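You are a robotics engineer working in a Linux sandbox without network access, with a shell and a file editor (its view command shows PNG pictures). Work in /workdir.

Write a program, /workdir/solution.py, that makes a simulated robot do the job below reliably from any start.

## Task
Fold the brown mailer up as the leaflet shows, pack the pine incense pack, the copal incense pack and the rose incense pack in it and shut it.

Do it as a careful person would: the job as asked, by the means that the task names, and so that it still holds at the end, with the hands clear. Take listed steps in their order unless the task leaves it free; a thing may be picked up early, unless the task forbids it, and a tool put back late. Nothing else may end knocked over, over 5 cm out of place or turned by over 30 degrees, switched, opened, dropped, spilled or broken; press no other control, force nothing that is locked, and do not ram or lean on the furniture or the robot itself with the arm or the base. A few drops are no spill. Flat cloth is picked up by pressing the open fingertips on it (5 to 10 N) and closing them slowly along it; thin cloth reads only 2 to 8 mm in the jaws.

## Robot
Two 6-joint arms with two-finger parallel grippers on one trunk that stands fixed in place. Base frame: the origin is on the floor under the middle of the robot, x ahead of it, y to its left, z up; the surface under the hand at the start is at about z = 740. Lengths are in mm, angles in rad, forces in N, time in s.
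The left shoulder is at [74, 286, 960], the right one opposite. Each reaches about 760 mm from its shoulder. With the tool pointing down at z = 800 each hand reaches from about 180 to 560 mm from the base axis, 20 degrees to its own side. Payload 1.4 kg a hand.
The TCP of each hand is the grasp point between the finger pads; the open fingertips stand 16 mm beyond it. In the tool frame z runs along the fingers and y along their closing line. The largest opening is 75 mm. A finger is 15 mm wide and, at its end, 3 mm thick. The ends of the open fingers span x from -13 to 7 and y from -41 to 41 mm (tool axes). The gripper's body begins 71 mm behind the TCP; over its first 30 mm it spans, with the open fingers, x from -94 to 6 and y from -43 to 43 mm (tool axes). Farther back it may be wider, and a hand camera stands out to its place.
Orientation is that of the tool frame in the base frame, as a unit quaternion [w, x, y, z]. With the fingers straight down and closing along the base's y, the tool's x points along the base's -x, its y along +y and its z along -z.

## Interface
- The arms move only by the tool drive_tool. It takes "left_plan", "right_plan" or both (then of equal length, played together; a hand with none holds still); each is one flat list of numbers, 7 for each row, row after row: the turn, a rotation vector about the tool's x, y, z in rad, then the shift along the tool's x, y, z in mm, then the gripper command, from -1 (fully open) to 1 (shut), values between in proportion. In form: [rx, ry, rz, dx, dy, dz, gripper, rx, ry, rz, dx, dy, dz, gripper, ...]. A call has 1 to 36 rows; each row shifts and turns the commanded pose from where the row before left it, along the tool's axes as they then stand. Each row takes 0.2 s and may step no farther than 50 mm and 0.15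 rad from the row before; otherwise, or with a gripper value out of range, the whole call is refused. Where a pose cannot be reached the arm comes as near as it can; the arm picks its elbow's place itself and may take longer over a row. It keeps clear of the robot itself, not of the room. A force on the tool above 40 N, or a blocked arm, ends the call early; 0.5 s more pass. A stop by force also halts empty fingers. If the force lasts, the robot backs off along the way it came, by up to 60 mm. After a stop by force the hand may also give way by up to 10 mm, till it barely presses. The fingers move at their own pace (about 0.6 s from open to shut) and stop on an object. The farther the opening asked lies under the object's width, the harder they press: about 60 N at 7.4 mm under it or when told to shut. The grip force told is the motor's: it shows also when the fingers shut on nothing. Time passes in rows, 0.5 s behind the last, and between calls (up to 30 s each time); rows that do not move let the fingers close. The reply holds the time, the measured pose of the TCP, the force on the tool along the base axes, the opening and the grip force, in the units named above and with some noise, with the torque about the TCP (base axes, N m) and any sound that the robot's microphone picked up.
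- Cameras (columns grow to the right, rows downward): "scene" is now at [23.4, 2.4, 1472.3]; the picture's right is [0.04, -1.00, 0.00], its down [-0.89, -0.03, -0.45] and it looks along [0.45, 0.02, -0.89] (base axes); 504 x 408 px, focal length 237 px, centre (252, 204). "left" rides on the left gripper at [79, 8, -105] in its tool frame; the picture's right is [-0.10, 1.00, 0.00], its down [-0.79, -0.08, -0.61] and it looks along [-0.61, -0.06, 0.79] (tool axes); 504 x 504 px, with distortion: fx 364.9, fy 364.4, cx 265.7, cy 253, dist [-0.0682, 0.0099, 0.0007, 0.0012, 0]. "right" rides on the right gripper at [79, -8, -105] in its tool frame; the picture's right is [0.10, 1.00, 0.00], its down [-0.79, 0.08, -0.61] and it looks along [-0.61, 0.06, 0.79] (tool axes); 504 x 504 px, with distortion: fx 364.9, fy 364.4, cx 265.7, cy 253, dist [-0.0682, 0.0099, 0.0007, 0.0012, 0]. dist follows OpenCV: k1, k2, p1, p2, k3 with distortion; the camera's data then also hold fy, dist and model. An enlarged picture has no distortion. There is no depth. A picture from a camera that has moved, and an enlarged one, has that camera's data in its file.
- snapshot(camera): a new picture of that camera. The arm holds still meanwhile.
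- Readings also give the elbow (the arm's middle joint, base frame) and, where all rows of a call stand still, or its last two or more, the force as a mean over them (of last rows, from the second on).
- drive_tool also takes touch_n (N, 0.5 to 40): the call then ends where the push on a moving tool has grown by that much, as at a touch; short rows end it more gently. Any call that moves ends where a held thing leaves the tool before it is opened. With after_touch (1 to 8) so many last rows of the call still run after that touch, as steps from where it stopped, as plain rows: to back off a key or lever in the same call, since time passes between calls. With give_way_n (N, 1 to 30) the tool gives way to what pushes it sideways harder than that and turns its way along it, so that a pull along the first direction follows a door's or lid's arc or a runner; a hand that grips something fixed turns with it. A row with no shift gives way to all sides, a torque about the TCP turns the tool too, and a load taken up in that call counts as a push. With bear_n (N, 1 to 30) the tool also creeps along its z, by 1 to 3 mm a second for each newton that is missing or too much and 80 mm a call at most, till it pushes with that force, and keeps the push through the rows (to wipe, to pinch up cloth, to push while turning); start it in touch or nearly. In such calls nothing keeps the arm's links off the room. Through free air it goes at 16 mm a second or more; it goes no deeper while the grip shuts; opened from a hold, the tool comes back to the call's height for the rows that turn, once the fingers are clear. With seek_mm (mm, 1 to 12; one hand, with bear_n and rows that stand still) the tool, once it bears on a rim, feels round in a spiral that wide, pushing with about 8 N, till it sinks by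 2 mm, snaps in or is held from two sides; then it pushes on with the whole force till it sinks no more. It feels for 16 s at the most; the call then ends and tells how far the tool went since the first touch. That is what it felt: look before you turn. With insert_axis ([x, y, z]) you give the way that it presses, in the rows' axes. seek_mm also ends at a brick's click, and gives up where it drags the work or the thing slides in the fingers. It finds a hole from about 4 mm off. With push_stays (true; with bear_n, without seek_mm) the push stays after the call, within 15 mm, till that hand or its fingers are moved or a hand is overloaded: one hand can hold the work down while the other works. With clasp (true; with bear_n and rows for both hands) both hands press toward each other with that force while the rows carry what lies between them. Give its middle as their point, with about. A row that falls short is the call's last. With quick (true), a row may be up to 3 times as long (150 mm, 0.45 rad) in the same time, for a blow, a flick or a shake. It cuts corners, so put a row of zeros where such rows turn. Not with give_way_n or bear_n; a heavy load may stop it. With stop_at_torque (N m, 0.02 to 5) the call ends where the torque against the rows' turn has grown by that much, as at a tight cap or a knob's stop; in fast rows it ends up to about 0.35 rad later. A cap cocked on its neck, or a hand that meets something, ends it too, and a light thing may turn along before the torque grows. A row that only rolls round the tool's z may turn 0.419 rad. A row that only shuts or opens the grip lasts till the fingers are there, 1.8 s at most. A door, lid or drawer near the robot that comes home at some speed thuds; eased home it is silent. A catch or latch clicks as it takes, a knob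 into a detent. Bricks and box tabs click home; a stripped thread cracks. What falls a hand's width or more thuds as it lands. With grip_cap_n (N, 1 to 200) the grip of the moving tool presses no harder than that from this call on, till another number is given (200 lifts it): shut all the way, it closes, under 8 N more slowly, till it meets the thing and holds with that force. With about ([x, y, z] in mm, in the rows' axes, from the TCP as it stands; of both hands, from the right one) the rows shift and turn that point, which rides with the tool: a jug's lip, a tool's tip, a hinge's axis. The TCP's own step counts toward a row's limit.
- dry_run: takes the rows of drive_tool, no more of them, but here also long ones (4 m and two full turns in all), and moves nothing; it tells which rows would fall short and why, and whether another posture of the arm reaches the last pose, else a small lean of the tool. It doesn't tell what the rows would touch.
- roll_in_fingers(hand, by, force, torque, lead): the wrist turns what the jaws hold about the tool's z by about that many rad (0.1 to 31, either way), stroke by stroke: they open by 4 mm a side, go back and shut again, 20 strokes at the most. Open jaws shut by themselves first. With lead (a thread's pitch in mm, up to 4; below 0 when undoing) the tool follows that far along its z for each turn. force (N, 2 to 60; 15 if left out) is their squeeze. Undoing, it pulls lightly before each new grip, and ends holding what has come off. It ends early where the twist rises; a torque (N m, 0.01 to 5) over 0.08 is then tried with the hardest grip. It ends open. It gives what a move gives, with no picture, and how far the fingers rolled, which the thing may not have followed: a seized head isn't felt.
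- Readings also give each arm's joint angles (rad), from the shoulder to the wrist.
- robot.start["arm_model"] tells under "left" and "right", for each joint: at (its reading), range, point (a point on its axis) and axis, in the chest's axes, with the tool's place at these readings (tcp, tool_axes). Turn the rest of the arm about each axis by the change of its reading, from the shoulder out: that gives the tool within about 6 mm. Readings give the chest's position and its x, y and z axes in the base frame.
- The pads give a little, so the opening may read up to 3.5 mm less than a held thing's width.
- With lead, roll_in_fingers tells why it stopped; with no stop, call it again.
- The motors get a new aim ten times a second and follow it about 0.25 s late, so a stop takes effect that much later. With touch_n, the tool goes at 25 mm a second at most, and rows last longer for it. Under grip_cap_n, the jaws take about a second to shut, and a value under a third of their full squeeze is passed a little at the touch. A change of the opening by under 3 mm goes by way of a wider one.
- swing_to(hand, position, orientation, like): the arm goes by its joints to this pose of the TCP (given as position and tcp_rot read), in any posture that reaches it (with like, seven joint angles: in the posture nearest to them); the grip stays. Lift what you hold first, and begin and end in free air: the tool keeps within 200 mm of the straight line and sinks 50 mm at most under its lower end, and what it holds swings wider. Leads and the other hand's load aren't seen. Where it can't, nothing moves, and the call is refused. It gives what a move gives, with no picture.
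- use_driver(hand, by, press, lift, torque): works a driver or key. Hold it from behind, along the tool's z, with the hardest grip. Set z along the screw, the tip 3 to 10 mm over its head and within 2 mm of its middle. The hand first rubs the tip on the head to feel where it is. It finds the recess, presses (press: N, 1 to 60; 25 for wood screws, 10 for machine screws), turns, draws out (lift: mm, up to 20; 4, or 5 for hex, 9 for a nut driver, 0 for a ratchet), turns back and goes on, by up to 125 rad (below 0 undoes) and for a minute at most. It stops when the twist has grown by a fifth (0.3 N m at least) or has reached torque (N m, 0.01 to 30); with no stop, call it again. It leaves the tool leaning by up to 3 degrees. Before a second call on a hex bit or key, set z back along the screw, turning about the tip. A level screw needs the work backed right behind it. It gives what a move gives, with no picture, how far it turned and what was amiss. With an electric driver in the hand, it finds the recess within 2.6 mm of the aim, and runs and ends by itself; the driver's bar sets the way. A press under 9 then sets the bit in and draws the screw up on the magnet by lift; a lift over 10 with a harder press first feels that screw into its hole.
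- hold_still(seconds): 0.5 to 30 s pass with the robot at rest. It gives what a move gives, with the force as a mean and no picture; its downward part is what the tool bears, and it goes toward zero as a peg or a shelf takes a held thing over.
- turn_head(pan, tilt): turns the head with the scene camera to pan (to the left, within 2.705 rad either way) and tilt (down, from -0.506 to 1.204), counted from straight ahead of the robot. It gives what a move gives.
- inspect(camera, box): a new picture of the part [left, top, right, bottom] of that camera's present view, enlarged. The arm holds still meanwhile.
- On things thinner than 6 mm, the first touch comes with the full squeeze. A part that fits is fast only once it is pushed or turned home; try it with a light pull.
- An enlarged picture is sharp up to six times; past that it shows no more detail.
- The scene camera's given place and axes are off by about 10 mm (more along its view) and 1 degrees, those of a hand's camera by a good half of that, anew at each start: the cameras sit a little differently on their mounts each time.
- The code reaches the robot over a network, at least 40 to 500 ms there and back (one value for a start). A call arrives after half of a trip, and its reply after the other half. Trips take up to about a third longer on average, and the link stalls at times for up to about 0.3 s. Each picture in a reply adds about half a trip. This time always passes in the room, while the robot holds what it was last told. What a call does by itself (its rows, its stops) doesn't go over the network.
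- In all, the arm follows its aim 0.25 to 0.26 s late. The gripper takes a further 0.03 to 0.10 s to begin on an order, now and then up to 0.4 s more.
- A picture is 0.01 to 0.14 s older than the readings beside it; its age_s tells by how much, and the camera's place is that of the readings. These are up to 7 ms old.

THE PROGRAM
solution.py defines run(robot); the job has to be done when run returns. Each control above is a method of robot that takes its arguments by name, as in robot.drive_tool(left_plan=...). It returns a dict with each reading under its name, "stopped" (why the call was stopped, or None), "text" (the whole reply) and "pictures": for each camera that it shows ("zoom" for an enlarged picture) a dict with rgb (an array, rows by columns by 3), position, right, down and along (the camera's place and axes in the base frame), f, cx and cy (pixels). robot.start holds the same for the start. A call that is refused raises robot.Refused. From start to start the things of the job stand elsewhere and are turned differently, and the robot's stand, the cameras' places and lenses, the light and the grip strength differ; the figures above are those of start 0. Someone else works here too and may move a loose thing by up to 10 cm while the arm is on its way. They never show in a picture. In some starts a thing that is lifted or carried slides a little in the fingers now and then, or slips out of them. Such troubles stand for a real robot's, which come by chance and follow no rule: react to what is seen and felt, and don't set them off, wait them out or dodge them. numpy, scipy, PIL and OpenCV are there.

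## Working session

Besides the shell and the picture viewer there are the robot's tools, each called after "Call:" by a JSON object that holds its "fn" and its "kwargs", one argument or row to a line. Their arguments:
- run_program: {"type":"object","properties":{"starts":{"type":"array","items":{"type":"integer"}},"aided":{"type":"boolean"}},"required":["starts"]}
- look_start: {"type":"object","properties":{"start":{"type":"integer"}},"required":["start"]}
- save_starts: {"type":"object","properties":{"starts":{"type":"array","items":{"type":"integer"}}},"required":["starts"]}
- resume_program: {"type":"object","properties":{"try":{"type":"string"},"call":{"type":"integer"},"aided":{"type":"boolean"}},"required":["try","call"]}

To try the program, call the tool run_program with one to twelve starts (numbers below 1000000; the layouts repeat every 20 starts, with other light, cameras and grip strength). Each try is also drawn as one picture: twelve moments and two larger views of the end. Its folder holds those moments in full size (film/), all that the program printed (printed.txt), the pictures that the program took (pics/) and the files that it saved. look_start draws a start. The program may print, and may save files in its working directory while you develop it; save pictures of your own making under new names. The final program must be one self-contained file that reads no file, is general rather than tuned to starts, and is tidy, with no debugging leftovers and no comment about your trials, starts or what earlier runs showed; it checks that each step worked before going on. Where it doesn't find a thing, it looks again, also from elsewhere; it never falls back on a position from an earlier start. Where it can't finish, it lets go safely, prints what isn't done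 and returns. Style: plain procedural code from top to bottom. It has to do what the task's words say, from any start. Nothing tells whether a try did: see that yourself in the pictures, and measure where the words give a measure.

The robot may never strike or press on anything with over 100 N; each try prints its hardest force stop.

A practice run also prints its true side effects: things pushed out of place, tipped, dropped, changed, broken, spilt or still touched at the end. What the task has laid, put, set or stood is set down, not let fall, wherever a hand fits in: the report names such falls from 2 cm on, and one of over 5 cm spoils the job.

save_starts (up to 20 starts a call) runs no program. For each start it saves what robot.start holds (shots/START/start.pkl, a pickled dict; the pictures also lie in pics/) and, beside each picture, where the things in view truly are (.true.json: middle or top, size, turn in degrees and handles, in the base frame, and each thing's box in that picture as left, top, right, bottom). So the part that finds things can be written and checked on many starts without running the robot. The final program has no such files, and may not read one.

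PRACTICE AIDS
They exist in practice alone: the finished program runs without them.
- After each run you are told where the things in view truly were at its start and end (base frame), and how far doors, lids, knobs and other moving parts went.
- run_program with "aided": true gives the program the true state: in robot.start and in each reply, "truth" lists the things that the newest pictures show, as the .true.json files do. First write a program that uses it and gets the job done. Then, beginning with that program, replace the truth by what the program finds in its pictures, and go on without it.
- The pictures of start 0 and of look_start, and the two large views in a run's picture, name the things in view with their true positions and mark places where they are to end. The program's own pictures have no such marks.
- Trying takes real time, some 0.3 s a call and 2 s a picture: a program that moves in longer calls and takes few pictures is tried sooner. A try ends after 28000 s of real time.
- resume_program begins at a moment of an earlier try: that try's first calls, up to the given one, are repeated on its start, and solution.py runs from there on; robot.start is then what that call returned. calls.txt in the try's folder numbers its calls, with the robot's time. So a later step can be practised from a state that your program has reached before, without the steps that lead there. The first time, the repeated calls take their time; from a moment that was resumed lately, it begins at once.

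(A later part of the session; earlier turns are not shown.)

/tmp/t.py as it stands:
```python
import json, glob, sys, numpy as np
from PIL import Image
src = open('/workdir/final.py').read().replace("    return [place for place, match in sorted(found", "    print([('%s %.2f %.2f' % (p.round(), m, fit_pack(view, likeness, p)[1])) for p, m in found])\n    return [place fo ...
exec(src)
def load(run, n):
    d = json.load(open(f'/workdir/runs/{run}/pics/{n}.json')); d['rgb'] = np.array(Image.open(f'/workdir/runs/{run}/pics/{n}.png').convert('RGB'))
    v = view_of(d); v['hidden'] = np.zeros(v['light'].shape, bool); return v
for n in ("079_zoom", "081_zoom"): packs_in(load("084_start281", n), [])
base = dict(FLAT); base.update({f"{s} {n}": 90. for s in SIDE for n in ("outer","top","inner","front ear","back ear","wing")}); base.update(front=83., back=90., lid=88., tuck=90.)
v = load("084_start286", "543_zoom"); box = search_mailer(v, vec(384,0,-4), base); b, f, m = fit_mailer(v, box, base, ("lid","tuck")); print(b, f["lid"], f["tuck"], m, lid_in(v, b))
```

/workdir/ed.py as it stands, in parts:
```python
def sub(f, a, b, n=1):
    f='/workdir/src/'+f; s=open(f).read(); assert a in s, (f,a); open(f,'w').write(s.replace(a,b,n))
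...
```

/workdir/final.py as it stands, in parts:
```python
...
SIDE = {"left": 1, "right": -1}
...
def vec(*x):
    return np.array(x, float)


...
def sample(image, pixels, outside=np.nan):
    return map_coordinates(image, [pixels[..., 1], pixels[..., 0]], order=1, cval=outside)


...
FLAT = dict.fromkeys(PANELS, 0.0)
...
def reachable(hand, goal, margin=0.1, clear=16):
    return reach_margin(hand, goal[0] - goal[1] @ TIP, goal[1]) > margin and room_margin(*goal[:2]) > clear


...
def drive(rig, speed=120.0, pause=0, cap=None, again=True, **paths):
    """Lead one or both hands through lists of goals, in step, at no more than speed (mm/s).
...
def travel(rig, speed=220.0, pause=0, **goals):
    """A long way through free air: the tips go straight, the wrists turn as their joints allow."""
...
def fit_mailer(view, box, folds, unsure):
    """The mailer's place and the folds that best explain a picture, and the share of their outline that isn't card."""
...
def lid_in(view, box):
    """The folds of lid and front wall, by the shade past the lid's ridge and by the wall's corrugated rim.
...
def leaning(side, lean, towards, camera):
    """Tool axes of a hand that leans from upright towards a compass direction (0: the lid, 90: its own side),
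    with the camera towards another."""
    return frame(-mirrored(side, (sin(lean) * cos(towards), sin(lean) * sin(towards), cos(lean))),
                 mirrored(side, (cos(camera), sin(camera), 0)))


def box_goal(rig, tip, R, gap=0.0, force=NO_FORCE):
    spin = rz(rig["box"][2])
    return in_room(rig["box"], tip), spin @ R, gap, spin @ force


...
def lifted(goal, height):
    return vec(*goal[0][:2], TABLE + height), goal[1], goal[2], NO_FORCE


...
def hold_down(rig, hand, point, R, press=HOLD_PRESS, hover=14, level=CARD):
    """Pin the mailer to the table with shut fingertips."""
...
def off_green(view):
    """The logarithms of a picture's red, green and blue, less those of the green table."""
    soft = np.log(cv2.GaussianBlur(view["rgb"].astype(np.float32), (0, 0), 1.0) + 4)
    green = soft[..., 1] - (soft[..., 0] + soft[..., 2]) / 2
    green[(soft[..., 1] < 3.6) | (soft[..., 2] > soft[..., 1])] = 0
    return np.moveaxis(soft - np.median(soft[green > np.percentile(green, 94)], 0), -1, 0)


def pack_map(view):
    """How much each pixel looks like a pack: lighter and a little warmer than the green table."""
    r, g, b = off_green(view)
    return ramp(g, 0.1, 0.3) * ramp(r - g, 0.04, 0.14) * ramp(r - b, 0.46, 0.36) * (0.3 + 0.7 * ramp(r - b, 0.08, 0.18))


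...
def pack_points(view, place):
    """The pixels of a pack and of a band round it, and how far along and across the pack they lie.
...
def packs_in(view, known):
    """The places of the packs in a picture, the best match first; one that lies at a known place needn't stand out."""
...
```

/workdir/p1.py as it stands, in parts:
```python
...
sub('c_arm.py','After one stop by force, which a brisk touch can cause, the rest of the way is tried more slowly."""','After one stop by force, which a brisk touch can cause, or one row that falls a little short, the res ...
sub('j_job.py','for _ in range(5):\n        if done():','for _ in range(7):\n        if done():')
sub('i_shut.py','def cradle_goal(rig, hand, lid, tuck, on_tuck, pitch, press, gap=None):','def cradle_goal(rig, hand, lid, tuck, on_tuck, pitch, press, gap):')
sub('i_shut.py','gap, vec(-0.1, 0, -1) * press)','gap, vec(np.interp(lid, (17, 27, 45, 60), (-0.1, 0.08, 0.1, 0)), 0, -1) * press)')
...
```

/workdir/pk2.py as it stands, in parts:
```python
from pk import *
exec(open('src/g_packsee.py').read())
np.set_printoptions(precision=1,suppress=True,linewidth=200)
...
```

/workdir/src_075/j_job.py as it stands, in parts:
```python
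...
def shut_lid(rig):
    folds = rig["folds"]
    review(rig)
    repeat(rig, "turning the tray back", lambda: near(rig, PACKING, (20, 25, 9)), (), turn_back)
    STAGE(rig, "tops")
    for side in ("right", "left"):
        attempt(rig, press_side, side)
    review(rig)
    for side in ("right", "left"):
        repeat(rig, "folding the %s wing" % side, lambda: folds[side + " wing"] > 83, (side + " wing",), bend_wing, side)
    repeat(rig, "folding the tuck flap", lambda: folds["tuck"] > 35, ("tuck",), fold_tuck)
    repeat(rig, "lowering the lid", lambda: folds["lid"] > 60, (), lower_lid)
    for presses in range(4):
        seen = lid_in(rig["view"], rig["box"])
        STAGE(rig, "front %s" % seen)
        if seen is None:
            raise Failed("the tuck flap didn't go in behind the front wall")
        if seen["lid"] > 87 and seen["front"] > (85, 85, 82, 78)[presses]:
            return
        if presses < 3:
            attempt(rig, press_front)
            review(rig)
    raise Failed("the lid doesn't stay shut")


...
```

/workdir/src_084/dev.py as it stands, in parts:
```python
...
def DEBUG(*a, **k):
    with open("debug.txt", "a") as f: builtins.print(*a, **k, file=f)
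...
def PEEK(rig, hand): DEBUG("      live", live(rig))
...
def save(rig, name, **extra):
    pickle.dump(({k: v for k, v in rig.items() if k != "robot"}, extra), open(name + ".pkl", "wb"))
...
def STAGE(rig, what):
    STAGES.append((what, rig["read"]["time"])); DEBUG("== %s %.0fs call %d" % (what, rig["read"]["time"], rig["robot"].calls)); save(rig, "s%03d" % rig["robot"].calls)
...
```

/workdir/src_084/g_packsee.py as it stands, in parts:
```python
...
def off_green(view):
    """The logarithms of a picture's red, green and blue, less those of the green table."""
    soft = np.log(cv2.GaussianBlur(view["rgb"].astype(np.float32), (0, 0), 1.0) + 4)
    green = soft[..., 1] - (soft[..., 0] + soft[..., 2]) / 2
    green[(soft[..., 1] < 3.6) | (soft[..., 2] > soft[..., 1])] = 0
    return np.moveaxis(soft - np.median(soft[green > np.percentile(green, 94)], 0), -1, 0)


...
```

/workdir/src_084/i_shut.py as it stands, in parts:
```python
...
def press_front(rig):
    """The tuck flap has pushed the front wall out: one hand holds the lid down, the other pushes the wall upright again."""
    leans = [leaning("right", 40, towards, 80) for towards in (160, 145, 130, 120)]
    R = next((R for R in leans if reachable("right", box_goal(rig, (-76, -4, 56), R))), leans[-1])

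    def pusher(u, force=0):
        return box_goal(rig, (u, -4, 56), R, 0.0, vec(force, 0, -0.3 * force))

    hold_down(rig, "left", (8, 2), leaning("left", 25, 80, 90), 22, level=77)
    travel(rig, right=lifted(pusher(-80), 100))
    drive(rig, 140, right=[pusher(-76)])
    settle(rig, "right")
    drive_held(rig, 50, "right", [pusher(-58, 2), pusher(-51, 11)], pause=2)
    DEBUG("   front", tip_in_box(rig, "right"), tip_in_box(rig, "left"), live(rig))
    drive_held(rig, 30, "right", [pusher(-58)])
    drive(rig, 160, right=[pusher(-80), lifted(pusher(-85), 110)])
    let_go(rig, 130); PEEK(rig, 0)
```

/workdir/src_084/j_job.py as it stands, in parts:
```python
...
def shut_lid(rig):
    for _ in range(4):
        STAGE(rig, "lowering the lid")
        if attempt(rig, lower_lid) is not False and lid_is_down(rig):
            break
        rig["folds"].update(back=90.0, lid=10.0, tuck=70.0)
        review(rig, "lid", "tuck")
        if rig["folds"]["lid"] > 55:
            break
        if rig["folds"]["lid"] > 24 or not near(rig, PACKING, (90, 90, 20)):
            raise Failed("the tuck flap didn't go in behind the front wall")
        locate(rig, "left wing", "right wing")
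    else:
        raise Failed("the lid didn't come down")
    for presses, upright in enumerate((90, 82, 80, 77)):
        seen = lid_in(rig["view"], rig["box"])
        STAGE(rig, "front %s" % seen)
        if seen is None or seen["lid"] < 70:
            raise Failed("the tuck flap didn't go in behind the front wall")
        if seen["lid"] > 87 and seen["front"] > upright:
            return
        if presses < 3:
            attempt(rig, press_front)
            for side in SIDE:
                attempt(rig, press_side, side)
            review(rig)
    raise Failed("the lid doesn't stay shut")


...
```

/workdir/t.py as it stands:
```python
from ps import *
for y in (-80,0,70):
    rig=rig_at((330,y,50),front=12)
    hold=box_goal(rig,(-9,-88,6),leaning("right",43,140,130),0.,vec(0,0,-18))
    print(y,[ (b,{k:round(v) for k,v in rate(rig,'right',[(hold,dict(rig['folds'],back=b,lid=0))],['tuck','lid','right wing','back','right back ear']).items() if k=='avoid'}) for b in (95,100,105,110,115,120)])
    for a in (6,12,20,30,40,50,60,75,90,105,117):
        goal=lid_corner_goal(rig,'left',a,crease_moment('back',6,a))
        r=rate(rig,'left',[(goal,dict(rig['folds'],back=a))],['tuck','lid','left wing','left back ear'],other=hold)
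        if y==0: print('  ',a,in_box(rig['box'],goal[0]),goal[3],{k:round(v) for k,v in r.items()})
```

View /workdir/runs/084_start281/pics/079_zoom.png

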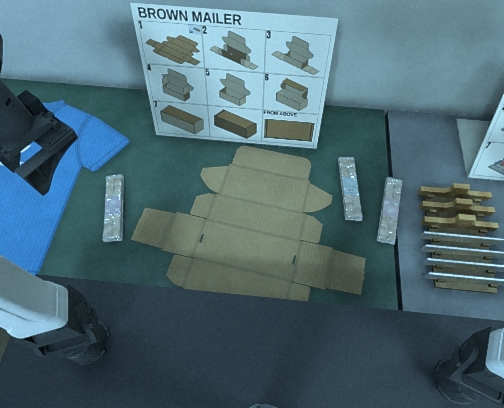

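```bash
cd /workdir; cat > /tmp/t3.py <<'E'
exec(open('/tmp/t.py').read().split("for n in")[0])
for n in ("079_zoom","081_zoom"):
    v = load("084_start281", n)
    o = off_green(v)
    soft = np.log(cv2.GaussianBlur(v["rgb"].astype(np.float32), (0, 0), 1.0) + 4)
    print(np.exp(soft[0,0]-o[:,0,0]))
    for name,(x0,y0,x1,y1) in dict(p1=(108,180,120,236), p2=(343,165,355,215), p3=(385,190,394,235), card=(220,200,280,260), table=(80,250,150,275), table2=(330,255,390,300), table3=(120,110,140,125),grey=(410,130,450,170)).items():
        r,g,b = o[:,y0:y1,x0:x1].reshape(3,-1)
        print(name, np.median(v["rgb"][y0:y1,x0:x1].reshape(-1,3),0), *["%s %s" % (k, np.percentile(a,(15,50,85)).round(2)) for k,a in (("g",g),("r-g",r-g),("r-b",r-b))])
v = load("084_start281", "079_zoom")
Image.fromarray((pack_map(v)*255).astype(np.uint8)).save('/tmp/m.png')
for run in ("084_start272","084_start273","084_start286","084_start275"):
    import glob
    z=[z for z in sorted(glob.glob(f'runs/{run}/pics/*_zoom.png')) if int(z.split('/')[-1][:3])>70][0:3]
    for zz in z:
        v = load(run, zz.split('/')[-1][:-4]); ps = packs_in(v, [])
        if len(ps)>=3:
            r,g,b = off_green(v)
            for p in ps[:3]:
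                px, al, ac = pack_points(v,p); m=(abs(al)<80)&(abs(ac)<14)
                print(run, *["%s %s" % (k, np.percentile(sample(a,px,0)[m],(15,50,85)).round(2)) for k,a in (("g",g),("r-g",r-g),("r-b",r-b))])
            break
E
python3 /tmp/t3.py | cut -c1-200
```

```text
[73.16673 92.61308 88.40668]
p1 [133. 164. 178.] g [0.54 0.6  0.66] r-g [0.01 0.03 0.04] r-b [-0.19 -0.07 -0.03]
p2 [121. 157. 167.] g [0.46 0.55 0.62] r-g [-0.09  0.02  0.05] r-b [-0.26 -0.08 -0.04]
p3 [127. 153. 163.] g [0.47 0.53 0.58] r-g [0.04 0.05 0.07] r-b [-0.13 -0.06 -0.03]
card [121. 136. 117.] g [0.37 0.41 0.43] r-g [0.12 0.12 0.13] r-b [0.21 0.22 0.23]
table [43. 73. 75.] g [-0.23 -0.19 -0.15] r-g [-0.28 -0.26 -0.24] r-b [-0.35 -0.33 -0.32]
table2 [48. 77. 70.] g [-0.35 -0.13 -0.04] r-g [-0.27 -0.18  0.13] r-b [-0.34 -0.21  0.22]
table3 [46. 83. 83.] g [-0.11 -0.06 -0.02] r-g [-0.33 -0.31 -0.3 ] r-b [-0.37 -0.36 -0.35]
grey [ 76. 103. 119.] g [0.12 0.15 0.19] r-g [-0.07 -0.06 -0.05] r-b [-0.25 -0.24 -0.24]
[74.70106  93.400536 89.71238 ]
p1 [134. 165. 179.] g [0.54 0.6  0.68] r-g [0.   0.02 0.03] r-b [-0.2  -0.07 -0.04]
p2 [123. 159. 169.] g [0.46 0.56 0.62] r-g [-0.11  0.01  0.04] r-b [-0.27 -0.09 -0.04]
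p3 [128. 153. 165.] g [0.47 0.52 0.58] r-g [0.02 0.04 0.06] r-b [-0.13 -0.07 -0.04]
card [124. 140. 121.] g [0.4  0.43 0.45] r-g [0.1  0.11 0.11] r-b [0.2  0.21 0.22]
table [42. 72. 74.] g [-0.29 -0.2  -0.14] r-g [-0.3  -0.27 -0.25] r-b [-0.36 -0.34 -0.32]
table2 [49. 81. 74.] g [-0.33 -0.09  0.05] r-g [-0.28 -0.19  0.11] r-b [-0.34 -0.22  0.22]
table3 [44. 78. 79.] g [-0.14 -0.13 -0.11] r-g [-0.34 -0.33 -0.31] r-b [-0.39 -0.37 -0.35]
grey [ 80. 110. 127.] g [0.14 0.2  0.25] r-g [-0.08 -0.07 -0.07] r-b [-0.26 -0.25 -0.24]
['[ 452. -368.   -1.] 0.83 0.80', '[ 462. -285.   20.] 0.72 0.70', '[ 607. -189.  -92.] 0.29 0.33', '[613.  61.  89.] -0.27 0.47', '[ 457. -338.  -30.] 0.12 0.31', '[608. -84. -88.] -0.37 0.26']
['[ 449. -369.   -1.] 0.83 0.80', '[354. 255.   4.] 0.74 0.72', '[ 463. -285.   20.] 0.71 0.68', '[ 608. -190.  -90.] 0.34 0.38', '[619.  80.  69.] 0.36 0.40', '[ 768. -464.  -92.] -0.40 0.19', '[767.
084_start272 g [0.44 0.52 0.56] r-g [0.3  0.33 0.35] r-b [0.2  0.25 0.29]
084_start272 g [0.6  0.65 0.69] r-g [0.27 0.29 0.31] r-b [0.11 0.2  0.26]
084_start272 g [0.47 0.55 0.6 ] r-g [0.2  0.29 0.32] r-b [0.06 0.22 0.27]
['[ 508. -424.    3.] 0.78 0.79', '[ 485. -359.   -3.] 0.73 0.71', '[ 666. -229.  -88.] 0.39 0.44', '[ 710. -167.  -11.] 0.32 0.33', '[660. -11. -89.] 0.08 0.44', '[722. 102.   8.] 0.31 0.44', '[713. 
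['[ 508. -425.    3.] 0.78 0.78', '[326. 212.  11.] 0.81 0.78', '[ 485. -360.   -3.] 0.72 0.70', '[ 666. -228.  -89.] 0.39 0.43', '[ 709. -659.   -6.] 0.22 0.36', '[722. 103.   8.] -0.31 0.38', '[ 731
084_start273 g [0.64 0.68 0.75] r-g [0.29 0.31 0.32] r-b [0.12 0.23 0.28]
084_start273 g [0.4  0.52 0.58] r-g [0.31 0.34 0.36] r-b [0.21 0.27 0.31]
084_start273 g [0.48 0.57 0.64] r-g [0.19 0.31 0.33] r-b [0.06 0.25 0.3 ]
['[ 562. -216.    1.] 0.93 0.90', '[ 542. -153.    0.] 0.77 0.74', '[714.  28. -87.] 0.40 0.44', '[432. 397.  30.] 0.41 0.47', '[764. 105.   4.] 0.34 0.37', '[703. 238. -89.] -0.27 0.45', '[770. 244. 
084_start286 g [0.53 0.6  0.66] r-g [0.33 0.36 0.38] r-b [0.21 0.27 0.31]
084_start286 g [0.57 0.66 0.73] r-g [0.19 0.34 0.36] r-b [0.02 0.28 0.33]
084_start286 g [0.   0.65 0.74] r-g [0.   0.32 0.34] r-b [0.   0.12 0.29]
['[ 446. -337.   -1.] 0.90 0.87', '[ 506. -262.   15.] 0.77 0.75', '[ 615. -101.  -88.] 0.36 0.42', '[614. 183.  73.] 0.40 0.43', '[608.  37. -87.] -0.33 0.35', '[624.  92.  57.] 0.25 0.28', '[ 537. -
['[ 446. -338.   -1.] 0.89 0.86', '[283. 314.   0.] 0.84 0.81', '[ 507. -263.   15.] 0.74 0.72', '[ 614. -101.  -88.] 0.38 0.43', '[ 768. -485.  -86.] -0.37 0.26', '[606. 107. -88.] -0.27 0.46', '[ 73
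084_start275 g [0.5  0.56 0.61] r-g [0.31 0.33 0.34] r-b [0.21 0.25 0.29]
084_start275 g [0.61 0.64 0.68] r-g [0.28 0.3  0.31] r-b [0.13 0.22 0.26]
084_start275 g [0.49 0.57 0.62] r-g [0.2  0.3  0.32] r-b [0.08 0.24 0.28]
```

```bash
cd /workdir; grep -n "^def travel" -A34 src/*.py | cut -d- -f3- | cut -c1-170; grep -n "^def park_pose" -A8 src/*.py | cut -c1-190; grep -n "^def lifted" -A4 src/*.py;  grep -n "^def stand_aside" -A12 src/*.py | cut -c1-190
PYTHONPATH=. python3 - <<'E'
from ed import *
sub('g_packsee.py', "(soft[..., 2] > soft[..., 1])] = 0", "(soft[..., 2] > soft[..., 1] + 0.18)] = 0")
E
python3 mkfinal.py; python3 /tmp/t.py | cut -c1-250
```

```text
src/c_arm.py:257:def travel(rig, speed=220.0, pause=0, **goals):
    """A long way through free air: the tips go straight, the wrists turn as their joints allow."""
    paths = {}
    for hand, goal in goals.items():
        a, b = (joints_for(hand, g[0] - g[1] @ TIP, g[1]) for g in (rig["goal"][hand], goal))
        steps = [between(rig["goal"][hand], goal, share) + (share,) for share in (1 / 3, 2 / 3)]
        paths[hand] = [(p, tool_at(hand, a + (b - a) * share)[1], gap, NO_FORCE) for p, _, gap, _, share in steps] + [goal]
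        rig["trim"][hand] = np.zeros(3)
    drive(rig, speed, pause, **paths)
    astray = {hand: [goal] for hand, goal in goals.items() if regain_aim(rig, hand)}
    if astray:
        drive(rig, speed / 2, pause, **astray)


def settle(rig, *hands):
    """In free air: take up most of what the soft joints leave between goal and reading."""
    for hand in hands:
        rig["trim"][hand] = rig["trim"][hand] + 0.6 * np.clip(rig["goal"][hand][0] - tip_pose(rig, hand)[0], -12, 12)
    drive(rig, **{hand: [rig["goal"][hand]] for hand in hands})


def look(rig, hand):
    return true_view(hand, rig["cal"][hand], view_of(rig["robot"].snapshot(camera=hand)["pictures"][hand]))


def look_down(rig, centre, half_width):
    """An enlarged view from the head of the place around a point."""
    whole = shifted(rig["head"], rig["scene"])
    x, y = project(whole, np.asarray(centre, float))
    w = half_width * whole["f"][0] / ((centre - whole["p"]) @ whole["R"][:, 2])
    w = min(w, 250)
    x, y = np.clip(x, w, 504 - w), np.clip(y, 0.81 * w, 408 - 0.81 * w)
    reply = rig["robot"].inspect(camera="scene", box=[int(x - w), int(y - 0.81 * w), int(x + w), int(y + 0.81 * w)])
    return shifted(view_of(reply["pictures"]["zoom"]), rig["scene"])

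src/c_arm.py:293:def park_pose(hand, wider=0):
src/c_arm.py-294-    return vec(290 - wider, (430 + wider) * SIDE[hand], 960), rz(-30 * SIDE[hand]) @ DOWN, 75.0, NO_FORCE
src/c_arm.py-295-
src/f_fold.py:57:def lifted(goal, height):
src/f_fold.py-58-    return vec(*goal[0][:2], TABLE + height), goal[1], goal[2], NO_FORCE
src/f_fold.py-59-
src/f_fold.py-60-
src/f_fold.py-61-def behind_lid(rig, hand):
src/f_fold.py:92:def stand_aside(rig, *hands):
src/f_fold.py-93-    """The hands go out of the head camera's way, turning only once they are past the lid."""
src/f_fold.py-94-    near = {hand: 170 - SIDE[hand] * in_box(rig["box"], rig["goal"][hand][0])[1] for hand in hands or SIDE}
src/f_fold.py-95-    if max(near.values()) > 40 and rig["folds"]["back"] > 70 and abs(rig["box"][2]) < 30:
src/f_fold.py-96-        drive(rig, 220, **{hand: [moved(rig, hand, rig["goal"][hand], (0, max(way, 0), 0))] for hand, way in near.items()})
src/f_fold.py-97-    travel(rig, **{hand: (vec(330, rig["box"][1] / 2 + 340 * SIDE[hand], 900 + 40 * behind_lid(rig, hand)),
src/f_fold.py-98-                          rx(-20 * SIDE[hand]) @ DOWN, rig["goal"][hand][2], NO_FORCE) for hand in near})
src/f_fold.py-99-
src/f_fold.py-100-
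src/f_fold.py-101-def slide(rig, target):
src/f_fold.py-102-    """Two fingertips on the table, set in notches of the blank's outline, take it along to a place (x, y, turn).
src/f_fold.py-103-
src/f_fold.py-104-    The hands lean away from their shoulders as far as they reach, because then the tips neither dig in nor jump."""
2170 lines; longest [134, 134, 134, 134, 134, 135, 136, 137, 137, 138, 139, 139]
undefined set()
['[ 428. -245.  -10.] 0.86 0.87', '[371. 407.  15.] 0.92 0.88', '[611.  17. -91.] 0.41 0.46', '[ 479. -150.    6.] 0.82 0.79', '[ 632. -461.    0.] 0.25 0.56', '[613. 221. -92.] -0.26 0.49', '[731. -64.  -8.] -0.35 0.31', '[171. 521.  73.] 0.30 0.49'
['[ 428. -245.  -10.] 0.78 0.83', '[370. 407.  15.] 0.91 0.87', '[611.  17. -91.] 0.41 0.46', '[ 479. -150.    6.] 0.81 0.77', '[613. 219. -92.] -0.26 0.48', '[ 631. -461.   -0.] 0.25 0.58', '[731. -64.  -8.] -0.35 0.31', '[672. 372.  23.] -0.25 0.49
[415.71009914  -1.58387961  -4.56858144] 71.92126323852817 85.50196499077323 0.0028744643043796384 {'front': np.float64(78.0), 'lid': np.float64(94.0)}
```

```bash
cd /workdir; PYTHONPATH=. python3 - <<'E'
from ed import *
sub('i_shut.py', '''    hold_down(rig, "left", (8, 2), leaning("left", 25, 80, 90), 22, level=77)
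''', '''    on_lid = leaning("left", 25, 80, 90)
    # From high above, since the lid may have sprung up a little.
    travel(rig, left=lifted(box_goal(rig, (8, 170, 0), on_lid), 195))
    drive(rig, 200, left=[lifted(box_goal(rig, (8, 2, 0), on_lid), 195)])
    hold_down(rig, "left", (8, 2), on_lid, 22, level=77)
''')
sub('j_job.py', '''if seen is None or seen["lid"] < 70:''', '''if seen is None:''')
E
python3 mkfinal.py
grep -n "^def locate" -A26 src/*.py | cut -d- -f3- | cut -c1-170; grep -n "^def fit_mailer" -A6 src/*.py | cut -c1-170
cat > /tmp/t4.py <<'E'
exec(open('/tmp/t.py').read().split("for n in")[0])
base = dict(FLAT); base.update({f"{s} {n}": 90. for s in SIDE for n in ("outer","top","inner","front ear","back ear","wing")}); base.update(front=83., back=90., lid=88., tuck=90.)
v = load("084_start286", "543_zoom")
for x in (384,400,415):
  for lid, tuck in ((88,90),(65,90),(50,100)):
    b, f, m = fit_mailer(v, vec(x,0,-4), dict(base, lid=lid, tuck=tuck), ("lid","tuck")); print(x, lid, b.round(), round(f["lid"]), round(f["tuck"]), round(m,4), lid_in(v, b))
rig = {"box": vec(385,0,0), "folds": base}
for v_ in (170, 2):
    print(reachable("left", lifted(box_goal(rig, (8, v_, 0), leaning("left", 25, 80, 90)), 195)))
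E
timeout 60 python3 /tmp/t4.py
```

```text
2174 lines; longest [134, 134, 134, 134, 134, 135, 136, 137, 137, 138, 139, 139]
undefined set()
src/e_track.py:135:def locate(rig, *unsure):
    """Measure the place of the partly folded mailer anew, and the folds named."""
    for half_width in (310, 420):
        view = look_down(rig, in_room(rig["box"], (30, 0, 40)), half_width)
        view["hidden"] = arms_in(rig, view)
        start = rig["box"] if half_width == 310 else search_mailer(view, rig["box"], rig["folds"])
        box, folds, missed = fit_mailer(view, start, rig["folds"], unsure)
        DEBUG("   locate", box - rig["box"], {name: round(folds[name]) for name in (*unsure, "back", "lid")}, "missed %.3f" % missed); KEEP(rig, view, unsure)
        if missed < 0.025:
            break
    if missed > 0.045:
        raise Failed("the mailer isn't seen in the shape that it should have")
    rig["box"], rig["view"] = box, view
    rig["folds"].update({name: folds[name] for name in (*unsure, "back", "lid")})


def lid_in(view, box):
    """The folds of lid and front wall, by the shade past the lid's ridge and by the wall's corrugated rim.

    None if the rim is hidden, as it is unless the tuck flap is behind it."""
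    def along_edge(name, x, angles):
        flat = np.array([(x, v, 0) for v in (*range(-85, -15), *range(15, 85))], float)
        return np.array([sample(view["light"], project(view, in_room(box, on_panel(dict(FLAT, **{"back": 90, name: a}), name, flat))), 0)
                         for a in angles])

    rims = along_edge("front", -118.5, range(68, 94))
    rough = np.median(abs(rims[:, 2:] - rims[:, :-2]), 1)
src/e_track.py:97:def fit_mailer(view, box, folds, unsure):
src/e_track.py-98-    """The mailer's place and the folds that best explain a picture, and the share of their outline that isn't card."""
src/e_track.py-99-    kinds = card_or_not(view)
src/e_track.py-100-    hollow = project(view, in_room(box, [(u, v, z) for u in (-40, 44) for v in (-104, 104) for z in (0, 56)]))
src/e_track.py-101-    hollow = cv2.fillConvexPoly(np.zeros(kinds.shape, np.uint8), cv2.convexHull(hollow.astype(np.int32)), 1) > 0
src/e_track.py-102-    kinds[hollow & (view["red"] > -0.29)] = 1
src/e_track.py-103-    names = list(unsure) + [name for name in folds if name not in unsure and name != "floor"]
384 88 [416.  -2.  -5.] 58 90 0.0048 {'front': np.float64(78.0), 'lid': np.float64(94.0)}
384 65 [416.  -2.  -5.] 65 90 0.0048 {'front': np.float64(78.0), 'lid': np.float64(94.0)}
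384 50 [416.  -2.  -5.] 62 100 0.005 {'front': np.float64(78.0), 'lid': np.float64(94.0)}
400 88 [416.  -2.  -5.] 72 85 0.0049 {'front': np.float64(78.0), 'lid': np.float64(94.0)}
400 65 [416.  -2.  -5.] 65 90 0.005 {'front': np.float64(78.0), 'lid': np.float64(94.0)}
400 50 [416.  -2.  -5.] 62 100 0.005 {'front': np.float64(78.0), 'lid': np.float64(94.0)}
415 88 [416.  -2.  -5.] 61 80 0.0042 {'front': np.float64(78.0), 'lid': np.float64(94.0)}
415 65 [416.  -2.  -5.] 62 90 0.0042 {'front': np.float64(78.0), 'lid': np.float64(94.0)}
415 50 [416.  -2.  -5.] 51 100 0.0043 {'front': np.float64(78.0), 'lid': np.float64(94.0)}
True
True
```

View /workdir/runs/084_start286/pics/543_zoom.png

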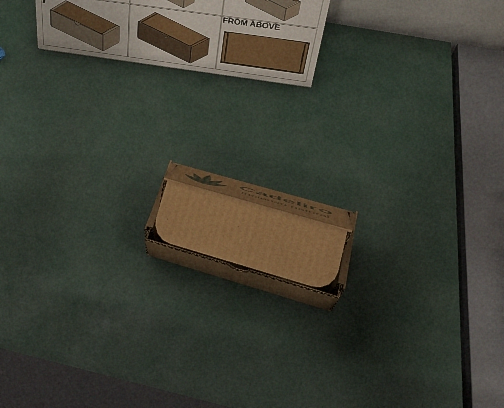

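```bash
cd /workdir; cmp solution.py final.py && cp final.py final_085.py && cp -r src src_085 && python3 -c "import ast;ast.parse(open('solution.py').read())" && grep -c "DEBUG\|PEEK\|STAGE" solution.py
```

```text
0
```

Call:
{"fn": "run_program", "kwargs": {
  "starts": [300,301,302,303,304,305,306,307,308,309,310,311]
}}

```text
start 300: the program ran to its end; ended at 985 s after 511 calls; force stops 0; side effects: none; picture: runs/085_start300/film.png
truly, at the start (base frame, mm): brown mailer middle [307.0, -18.0, 741.0], turned -89.0 degrees; pine incense pack middle [286.0, 317.0, 748.0], turned -98.0 degrees; brown mailer inside top [311.0, -18.0, 743.0], turned -89.0 degrees; copal incense pack middle [499.0, -243.0, 748.0], turned -89.0 degrees; rose incense pack middle [408.0, -350.0, 748.0], turned 74.0 degrees; mould wall middle [265.0, -505.0, 763.0], turned -90.0 degrees; brown mailer left front ear middle [224.0, 112.0, 741.0], turned to -0.0 degrees (shut 90.0, open 0.0); mould wall middle [296.0, -505.0, 763.0], turned -90.0 degrees; brown mailer left outer wall middle [305.0, 131.0, 741.0], turned to -0.0 degrees (shut 90.0, open 0.0); mould wall middle [327.0, -505.0, 763.0], turned -90.0 degrees; brown mailer left wall top middle [305.0, 170.0, 741.0], turned to -0.0 degrees (shut 90.0, open 0.0); brown mailer front wall middle [224.0, -19.0, 741.0], turned to -0.0 degrees (shut 90.0, open 0.0); mould wall middle [358.0, -505.0, 763.0], turned -90.0 degrees; brown mailer left back ear middle [387.0, 114.0, 741.0], turned to 0.0 degrees (shut 90.0, open 0.0); brown mailer left inner wall middle [304.0, 208.0, 741.0], turned to -0.0 degrees (shut 90.0, open 0.0); rammer middle [396.0, -505.0, 771.0], turned -90.0 degrees
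truly, at the end (base frame, mm): brown mailer middle [396.0, -1.0, 741.0], turned -94.0 degrees; pine incense pack middle [403.0, 1.0, 751.0], turned 176.0 degrees; mould wall middle [327.0, -505.0, 763.0], turned -90.0 degrees; mould wall middle [358.0, -505.0, 763.0], turned -90.0 degrees; mould wall middle [296.0, -505.0, 763.0], turned -90.0 degrees; rammer middle [396.0, -505.0, 771.0], turned -90.0 degrees; mould wall middle [265.0, -505.0, 763.0], turned -90.0 degrees; parts rack middle [370.0, -505.0, 749.0], turned -90.0 degrees; rammer middle [436.0, -505.0, 771.0], turned -90.0 degrees; rammer middle [476.0, -505.0, 771.0], turned -90.0 degrees; brown mailer right wall top middle [388.0, -111.0, 813.0], turned to 86.5 degrees (shut 90.0, open 0.0); brown mailer left wall top middle [404.0, 109.0, 813.0], turned to 88.3 degrees (shut 90.0, open 0.0); brown mailer left front ear middle [373.0, 111.0, 778.0], turned to 89.3 degrees (shut 90.0, open 0.0); brown mailer right outer wall middle [388.0, -114.0, 777.0], turned to 89.6 degrees (shut 90.0, open 0.0); brown mailer right front ear middle [357.0, -109.0, 778.0], turned to 89.3 degrees (shut 90.0, open 0.0); brown mailer left outer wall middle [404.0, 112.0, 777.0], turned to 89.6 degrees (shut 90.0, open 0.0)
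truly, parts that move: brown mailer left front ear turns from 90 (shut) to 0 (open) degrees: -0 at the start, -1.4 to 114.5 on the way, 89.3 at the end; brown mailer left outer wall turns from 90 (shut) to 0 (open) degrees: -0 at the start, -0.1 to 90.1 on the way, 89.6 at the end; brown mailer left wall top turns from 90 (shut) to 0 (open) degrees: -0 at the start, -2.2 to 90.3 on the way, 88.3 at the end; brown mailer front wall turns from 90 (shut) to 0 (open) degrees: -0 at the start, -0 to 107.8 on the way, 83.3 at the end; brown mailer left back ear turns from 90 (shut) to 0 (open) degrees: 0 at the start, -1.6 to 122.5 on the way, 89.4 at the end; brown mailer left inner wall turns from 90 (shut) to 0 (open) degrees: -0 at the start, -0.1 to 149.4 on the way, 91.1 at the end; brown mailer right inner wall turns from 90 (shut) to 0 (open) degrees: -0 at the start, -0 to 140.7 on the way, 92.9 at the end; brown mailer back wall turns from 90 (shut) to 0 (open) degrees: -0 at the start, -1 to 106.9 on the way, 91 at the end
The mailer is folded, packed and shut.

start 301: the program ran to its end; ended at 1081 s after 521 calls; force stops 1, the hardest at 40 N; side effects: none; picture: runs/085_start301/film.png
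truly, at the start (base frame, mm): brown mailer middle [293.0, 69.0, 741.0], turned -98.0 degrees; pine incense pack middle [364.0, 391.0, 748.0], turned -75.0 degrees; brown mailer inside top [297.0, 69.0, 743.0], turned -98.0 degrees; copal incense pack middle [475.0, -159.0, 748.0], turned -84.0 degrees; rose incense pack middle [424.0, -254.0, 748.0], turned 80.0 degrees; mould wall middle [265.0, -405.0, 763.0], turned -90.0 degrees; mould wall middle [296.0, -405.0, 763.0], turned -90.0 degrees; mould wall middle [327.0, -405.0, 763.0], turned -90.0 degrees; mould wall middle [358.0, -405.0, 763.0], turned -90.0 degrees; rammer middle [396.0, -405.0, 771.0], turned -90.0 degrees; parts rack middle [370.0, -405.0, 749.0], turned -90.0 degrees; rammer middle [436.0, -405.0, 771.0], turned -90.0 degrees; rammer middle [476.0, -405.0, 771.0], turned -90.0 degrees; brown mailer left outer wall middle [315.0, 217.0, 741.0], turned to -0.0 degrees (shut 90.0, open 0.0); brown mailer left back ear middle [393.0, 187.0, 741.0], turned to 0.0 degrees (shut 90.0, open 0.0); brown mailer left front ear middle [232.0, 211.0, 741.0], turned to -0.0 degrees (shut 90.0, open 0.0)
truly, at the end (base frame, mm): brown mailer middle [387.0, 2.0, 741.0], turned -94.0 degrees; pine incense pack middle [407.0, 11.0, 751.0], turned 173.0 degrees; copal incense pack middle [395.0, 11.0, 767.0], turned -8.0 degrees; rose incense pack middle [389.0, 4.0, 783.0], turned 176.0 degrees; mould wall middle [358.0, -405.0, 763.0], turned -90.0 degrees; mould wall middle [327.0, -405.0, 763.0], turned -90.0 degrees; mould wall middle [296.0, -405.0, 763.0], turned -90.0 degrees; rammer middle [396.0, -405.0, 771.0], turned -90.0 degrees; mould wall middle [265.0, -405.0, 763.0], turned -90.0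 degrees; parts rack middle [370.0, -405.0, 749.0], turned -90.0 degrees; rammer middle [436.0, -405.0, 771.0], turned -90.0 degrees; rammer middle [476.0, -405.0, 771.0], turned -90.0 degrees; brown mailer right wall top middle [379.0, -108.0, 813.0], turned to 87.8 degrees (shut 90.0, open 0.0); brown mailer left wall top middle [395.0, 112.0, 813.0], turned to 87.7 degrees (shut 90.0, open 0.0); brown mailer right outer wall middle [379.0, -111.0, 777.0], turned to 89.6 degrees (shut 90.0, open 0.0); brown mailer right front ear middle [349.0, -105.0, 777.0], turned to 89.4 degrees (shut 90.0, open 0.0)
truly, parts that move: brown mailer left outer wall turns from 90 (shut) to 0 (open) degrees: -0 at the start, -0.2 to 90.1 on the way, 89.6 at the end; brown mailer left back ear turns from 90 (shut) to 0 (open) degrees: 0 at the start, -0.3 to 119 on the way, 89.4 at the end; brown mailer left front ear turns from 90 (shut) to 0 (open) degrees: -0 at the start, -0 to 118.1 on the way, 89.4 at the end; brown mailer left inner wall turns from 90 (shut) to 0 (open) degrees: -0 at the start, -0 to 144 on the way, 91.7 at the end; brown mailer left wall top turns from 90 (shut) to 0 (open) degrees: -0 at the start, -3.3 to 89.9 on the way, 87.7 at the end; brown mailer front wall turns from 90 (shut) to 0 (open) degrees: -0 at the start, -0 to 109.3 on the way, 84 at the end; brown mailer back wall turns from 90 (shut) to 0 (open) degrees: -0 at the start, -0.4 to 106.2 on the way, 91 at the end; brown mailer left lid wing turns from 90 (shut) to 0 (open) degrees: 0 at the start, 0 to 172 on the way, 93.3 at the end
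The mailer is folded, packed and shut.

start 302: the program ran to its end; ended at 880 s after 503 calls; force stops 1, the hardest at 40 N; side effects: none; picture: runs/085_start302/film.png
truly, at the start (base frame, mm): brown mailer middle [278.0, -76.0, 741.0], turned -118.0 degrees; pine incense pack middle [237.0, 232.0, 748.0], turned -112.0 degrees; brown mailer inside top [282.0, -78.0, 743.0], turned -118.0 degrees; copal incense pack middle [495.0, -312.0, 748.0], turned 92.0 degrees; rose incense pack middle [464.0, -369.0, 748.0], turned -91.0 degrees; brown mailer left front ear middle [267.0, 77.0, 741.0], turned to -0.0 degrees (shut 90.0, open 0.0); brown mailer left outer wall middle [347.0, 56.0, 741.0], turned to -0.0 degrees (shut 90.0, open 0.0); brown mailer front wall middle [205.0, -38.0, 741.0], turned to -0.0 degrees (shut 90.0, open 0.0); brown mailer left wall top middle [365.0, 90.0, 741.0], turned to -0.0 degrees (shut 90.0, open 0.0); brown mailer left back ear middle [411.0, 2.0, 741.0], turned to 0.0 degrees (shut 90.0, open 0.0); brown mailer left inner wall middle [383.0, 124.0, 741.0], turned to -0.0 degrees (shut 90.0, open 0.0); brown mailer right back ear middle [290.0, -230.0, 741.0], turned to 0.0 degrees (shut 90.0, open 0.0); brown mailer right lid wing middle [364.0, -265.0, 741.0], turned to 0.0 degrees (shut 90.0, open 0.0); brown mailer back wall middle [352.0, -115.0, 741.0], turned to -0.0 degrees (shut 90.0, open 0.0); brown mailer right wall top middle [192.0, -243.0, 741.0], turned to -0.0 degrees (shut 90.0, open 0.0); brown mailer right outer wall middle [210.0, -208.0, 741.0], turned to -0.0 degrees (shut 90.0, open 0.0)
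truly, at the end (base frame, mm): brown mailer middle [377.0, -7.0, 741.0], turned -94.0 degrees; pine incense pack middle [387.0, -12.0, 751.0], turned 178.0 degrees; mould wall middle [327.0, -555.0, 763.0], turned -90.0 degrees; mould wall middle [358.0, -555.0, 763.0], turned -90.0 degrees; mould wall middle [296.0, -555.0, 763.0], turned -90.0 degrees; brown mailer right wall top middle [370.0, -117.0, 813.0], turned to 87.4 degrees (shut 90.0, open 0.0); mould wall middle [265.0, -555.0, 763.0], turned -90.0 degrees; rammer middle [396.0, -555.0, 771.0], turned -90.0 degrees; brown mailer left wall top middle [383.0, 103.0, 813.0], turned to 88.2 degrees (shut 90.0, open 0.0); parts rack middle [370.0, -555.0, 749.0], turned -90.0 degrees; brown mailer right outer wall middle [369.0, -121.0, 777.0], turned to 89.6 degrees (shut 90.0, open 0.0); brown mailer right front ear middle [339.0, -115.0, 777.0], turned to 89.4 degrees (shut 90.0, open 0.0); brown mailer left front ear middle [353.0, 105.0, 777.0], turned to 89.4 degrees (shut 90.0, open 0.0); brown mailer left outer wall middle [384.0, 106.0, 777.0], turned to 89.6 degrees (shut 90.0, open 0.0); rammer middle [436.0, -555.0, 771.0], turned -90.0 degrees; brown mailer right inner wall middle [370.0, -113.0, 778.0], turned to 92.0 degrees (shut 90.0, open 0.0)
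truly, parts that move: brown mailer left front ear turns from 90 (shut) to 0 (open) degrees: -0 at the start, -0.2 to 115.3 on the way, 89.4 at the end; brown mailer left outer wall turns from 90 (shut) to 0 (open) degrees: -0 at the start, -0.2 to 90.6 on the way, 89.6 at the end; brown mailer front wall turns from 90 (shut) to 0 (open) degrees: -0 at the start, -0 to 110.2 on the way, 84 at the end; brown mailer left wall top turns from 90 (shut) to 0 (open) degrees: -0 at the start, -2.5 to 92.6 on the way, 88.2 at the end; brown mailer left back ear turns from 90 (shut) to 0 (open) degrees: 0 at the start, -0.9 to 116.3 on the way, 89.4 at the end; brown mailer left inner wall turns from 90 (shut) to 0 (open) degrees: -0 at the start, -0 to 145.4 on the way, 91.2 at the end; brown mailer right back ear turns from 90 (shut) to 0 (open) degrees: 0 at the start, 0 to 116.6 on the way, 89.4 at the end; brown mailer right lid wing turns from 90 (shut) to 0 (open) degrees: 0 at the start, 0 to 172 on the way, 92.5 at the end
The mailer is folded, packed and shut.

start 303: the program ran to its end; ended at 931 s after 517 calls; force stops 2, the hardest at 40 N; side effects: none; picture: runs/085_start303/film.png
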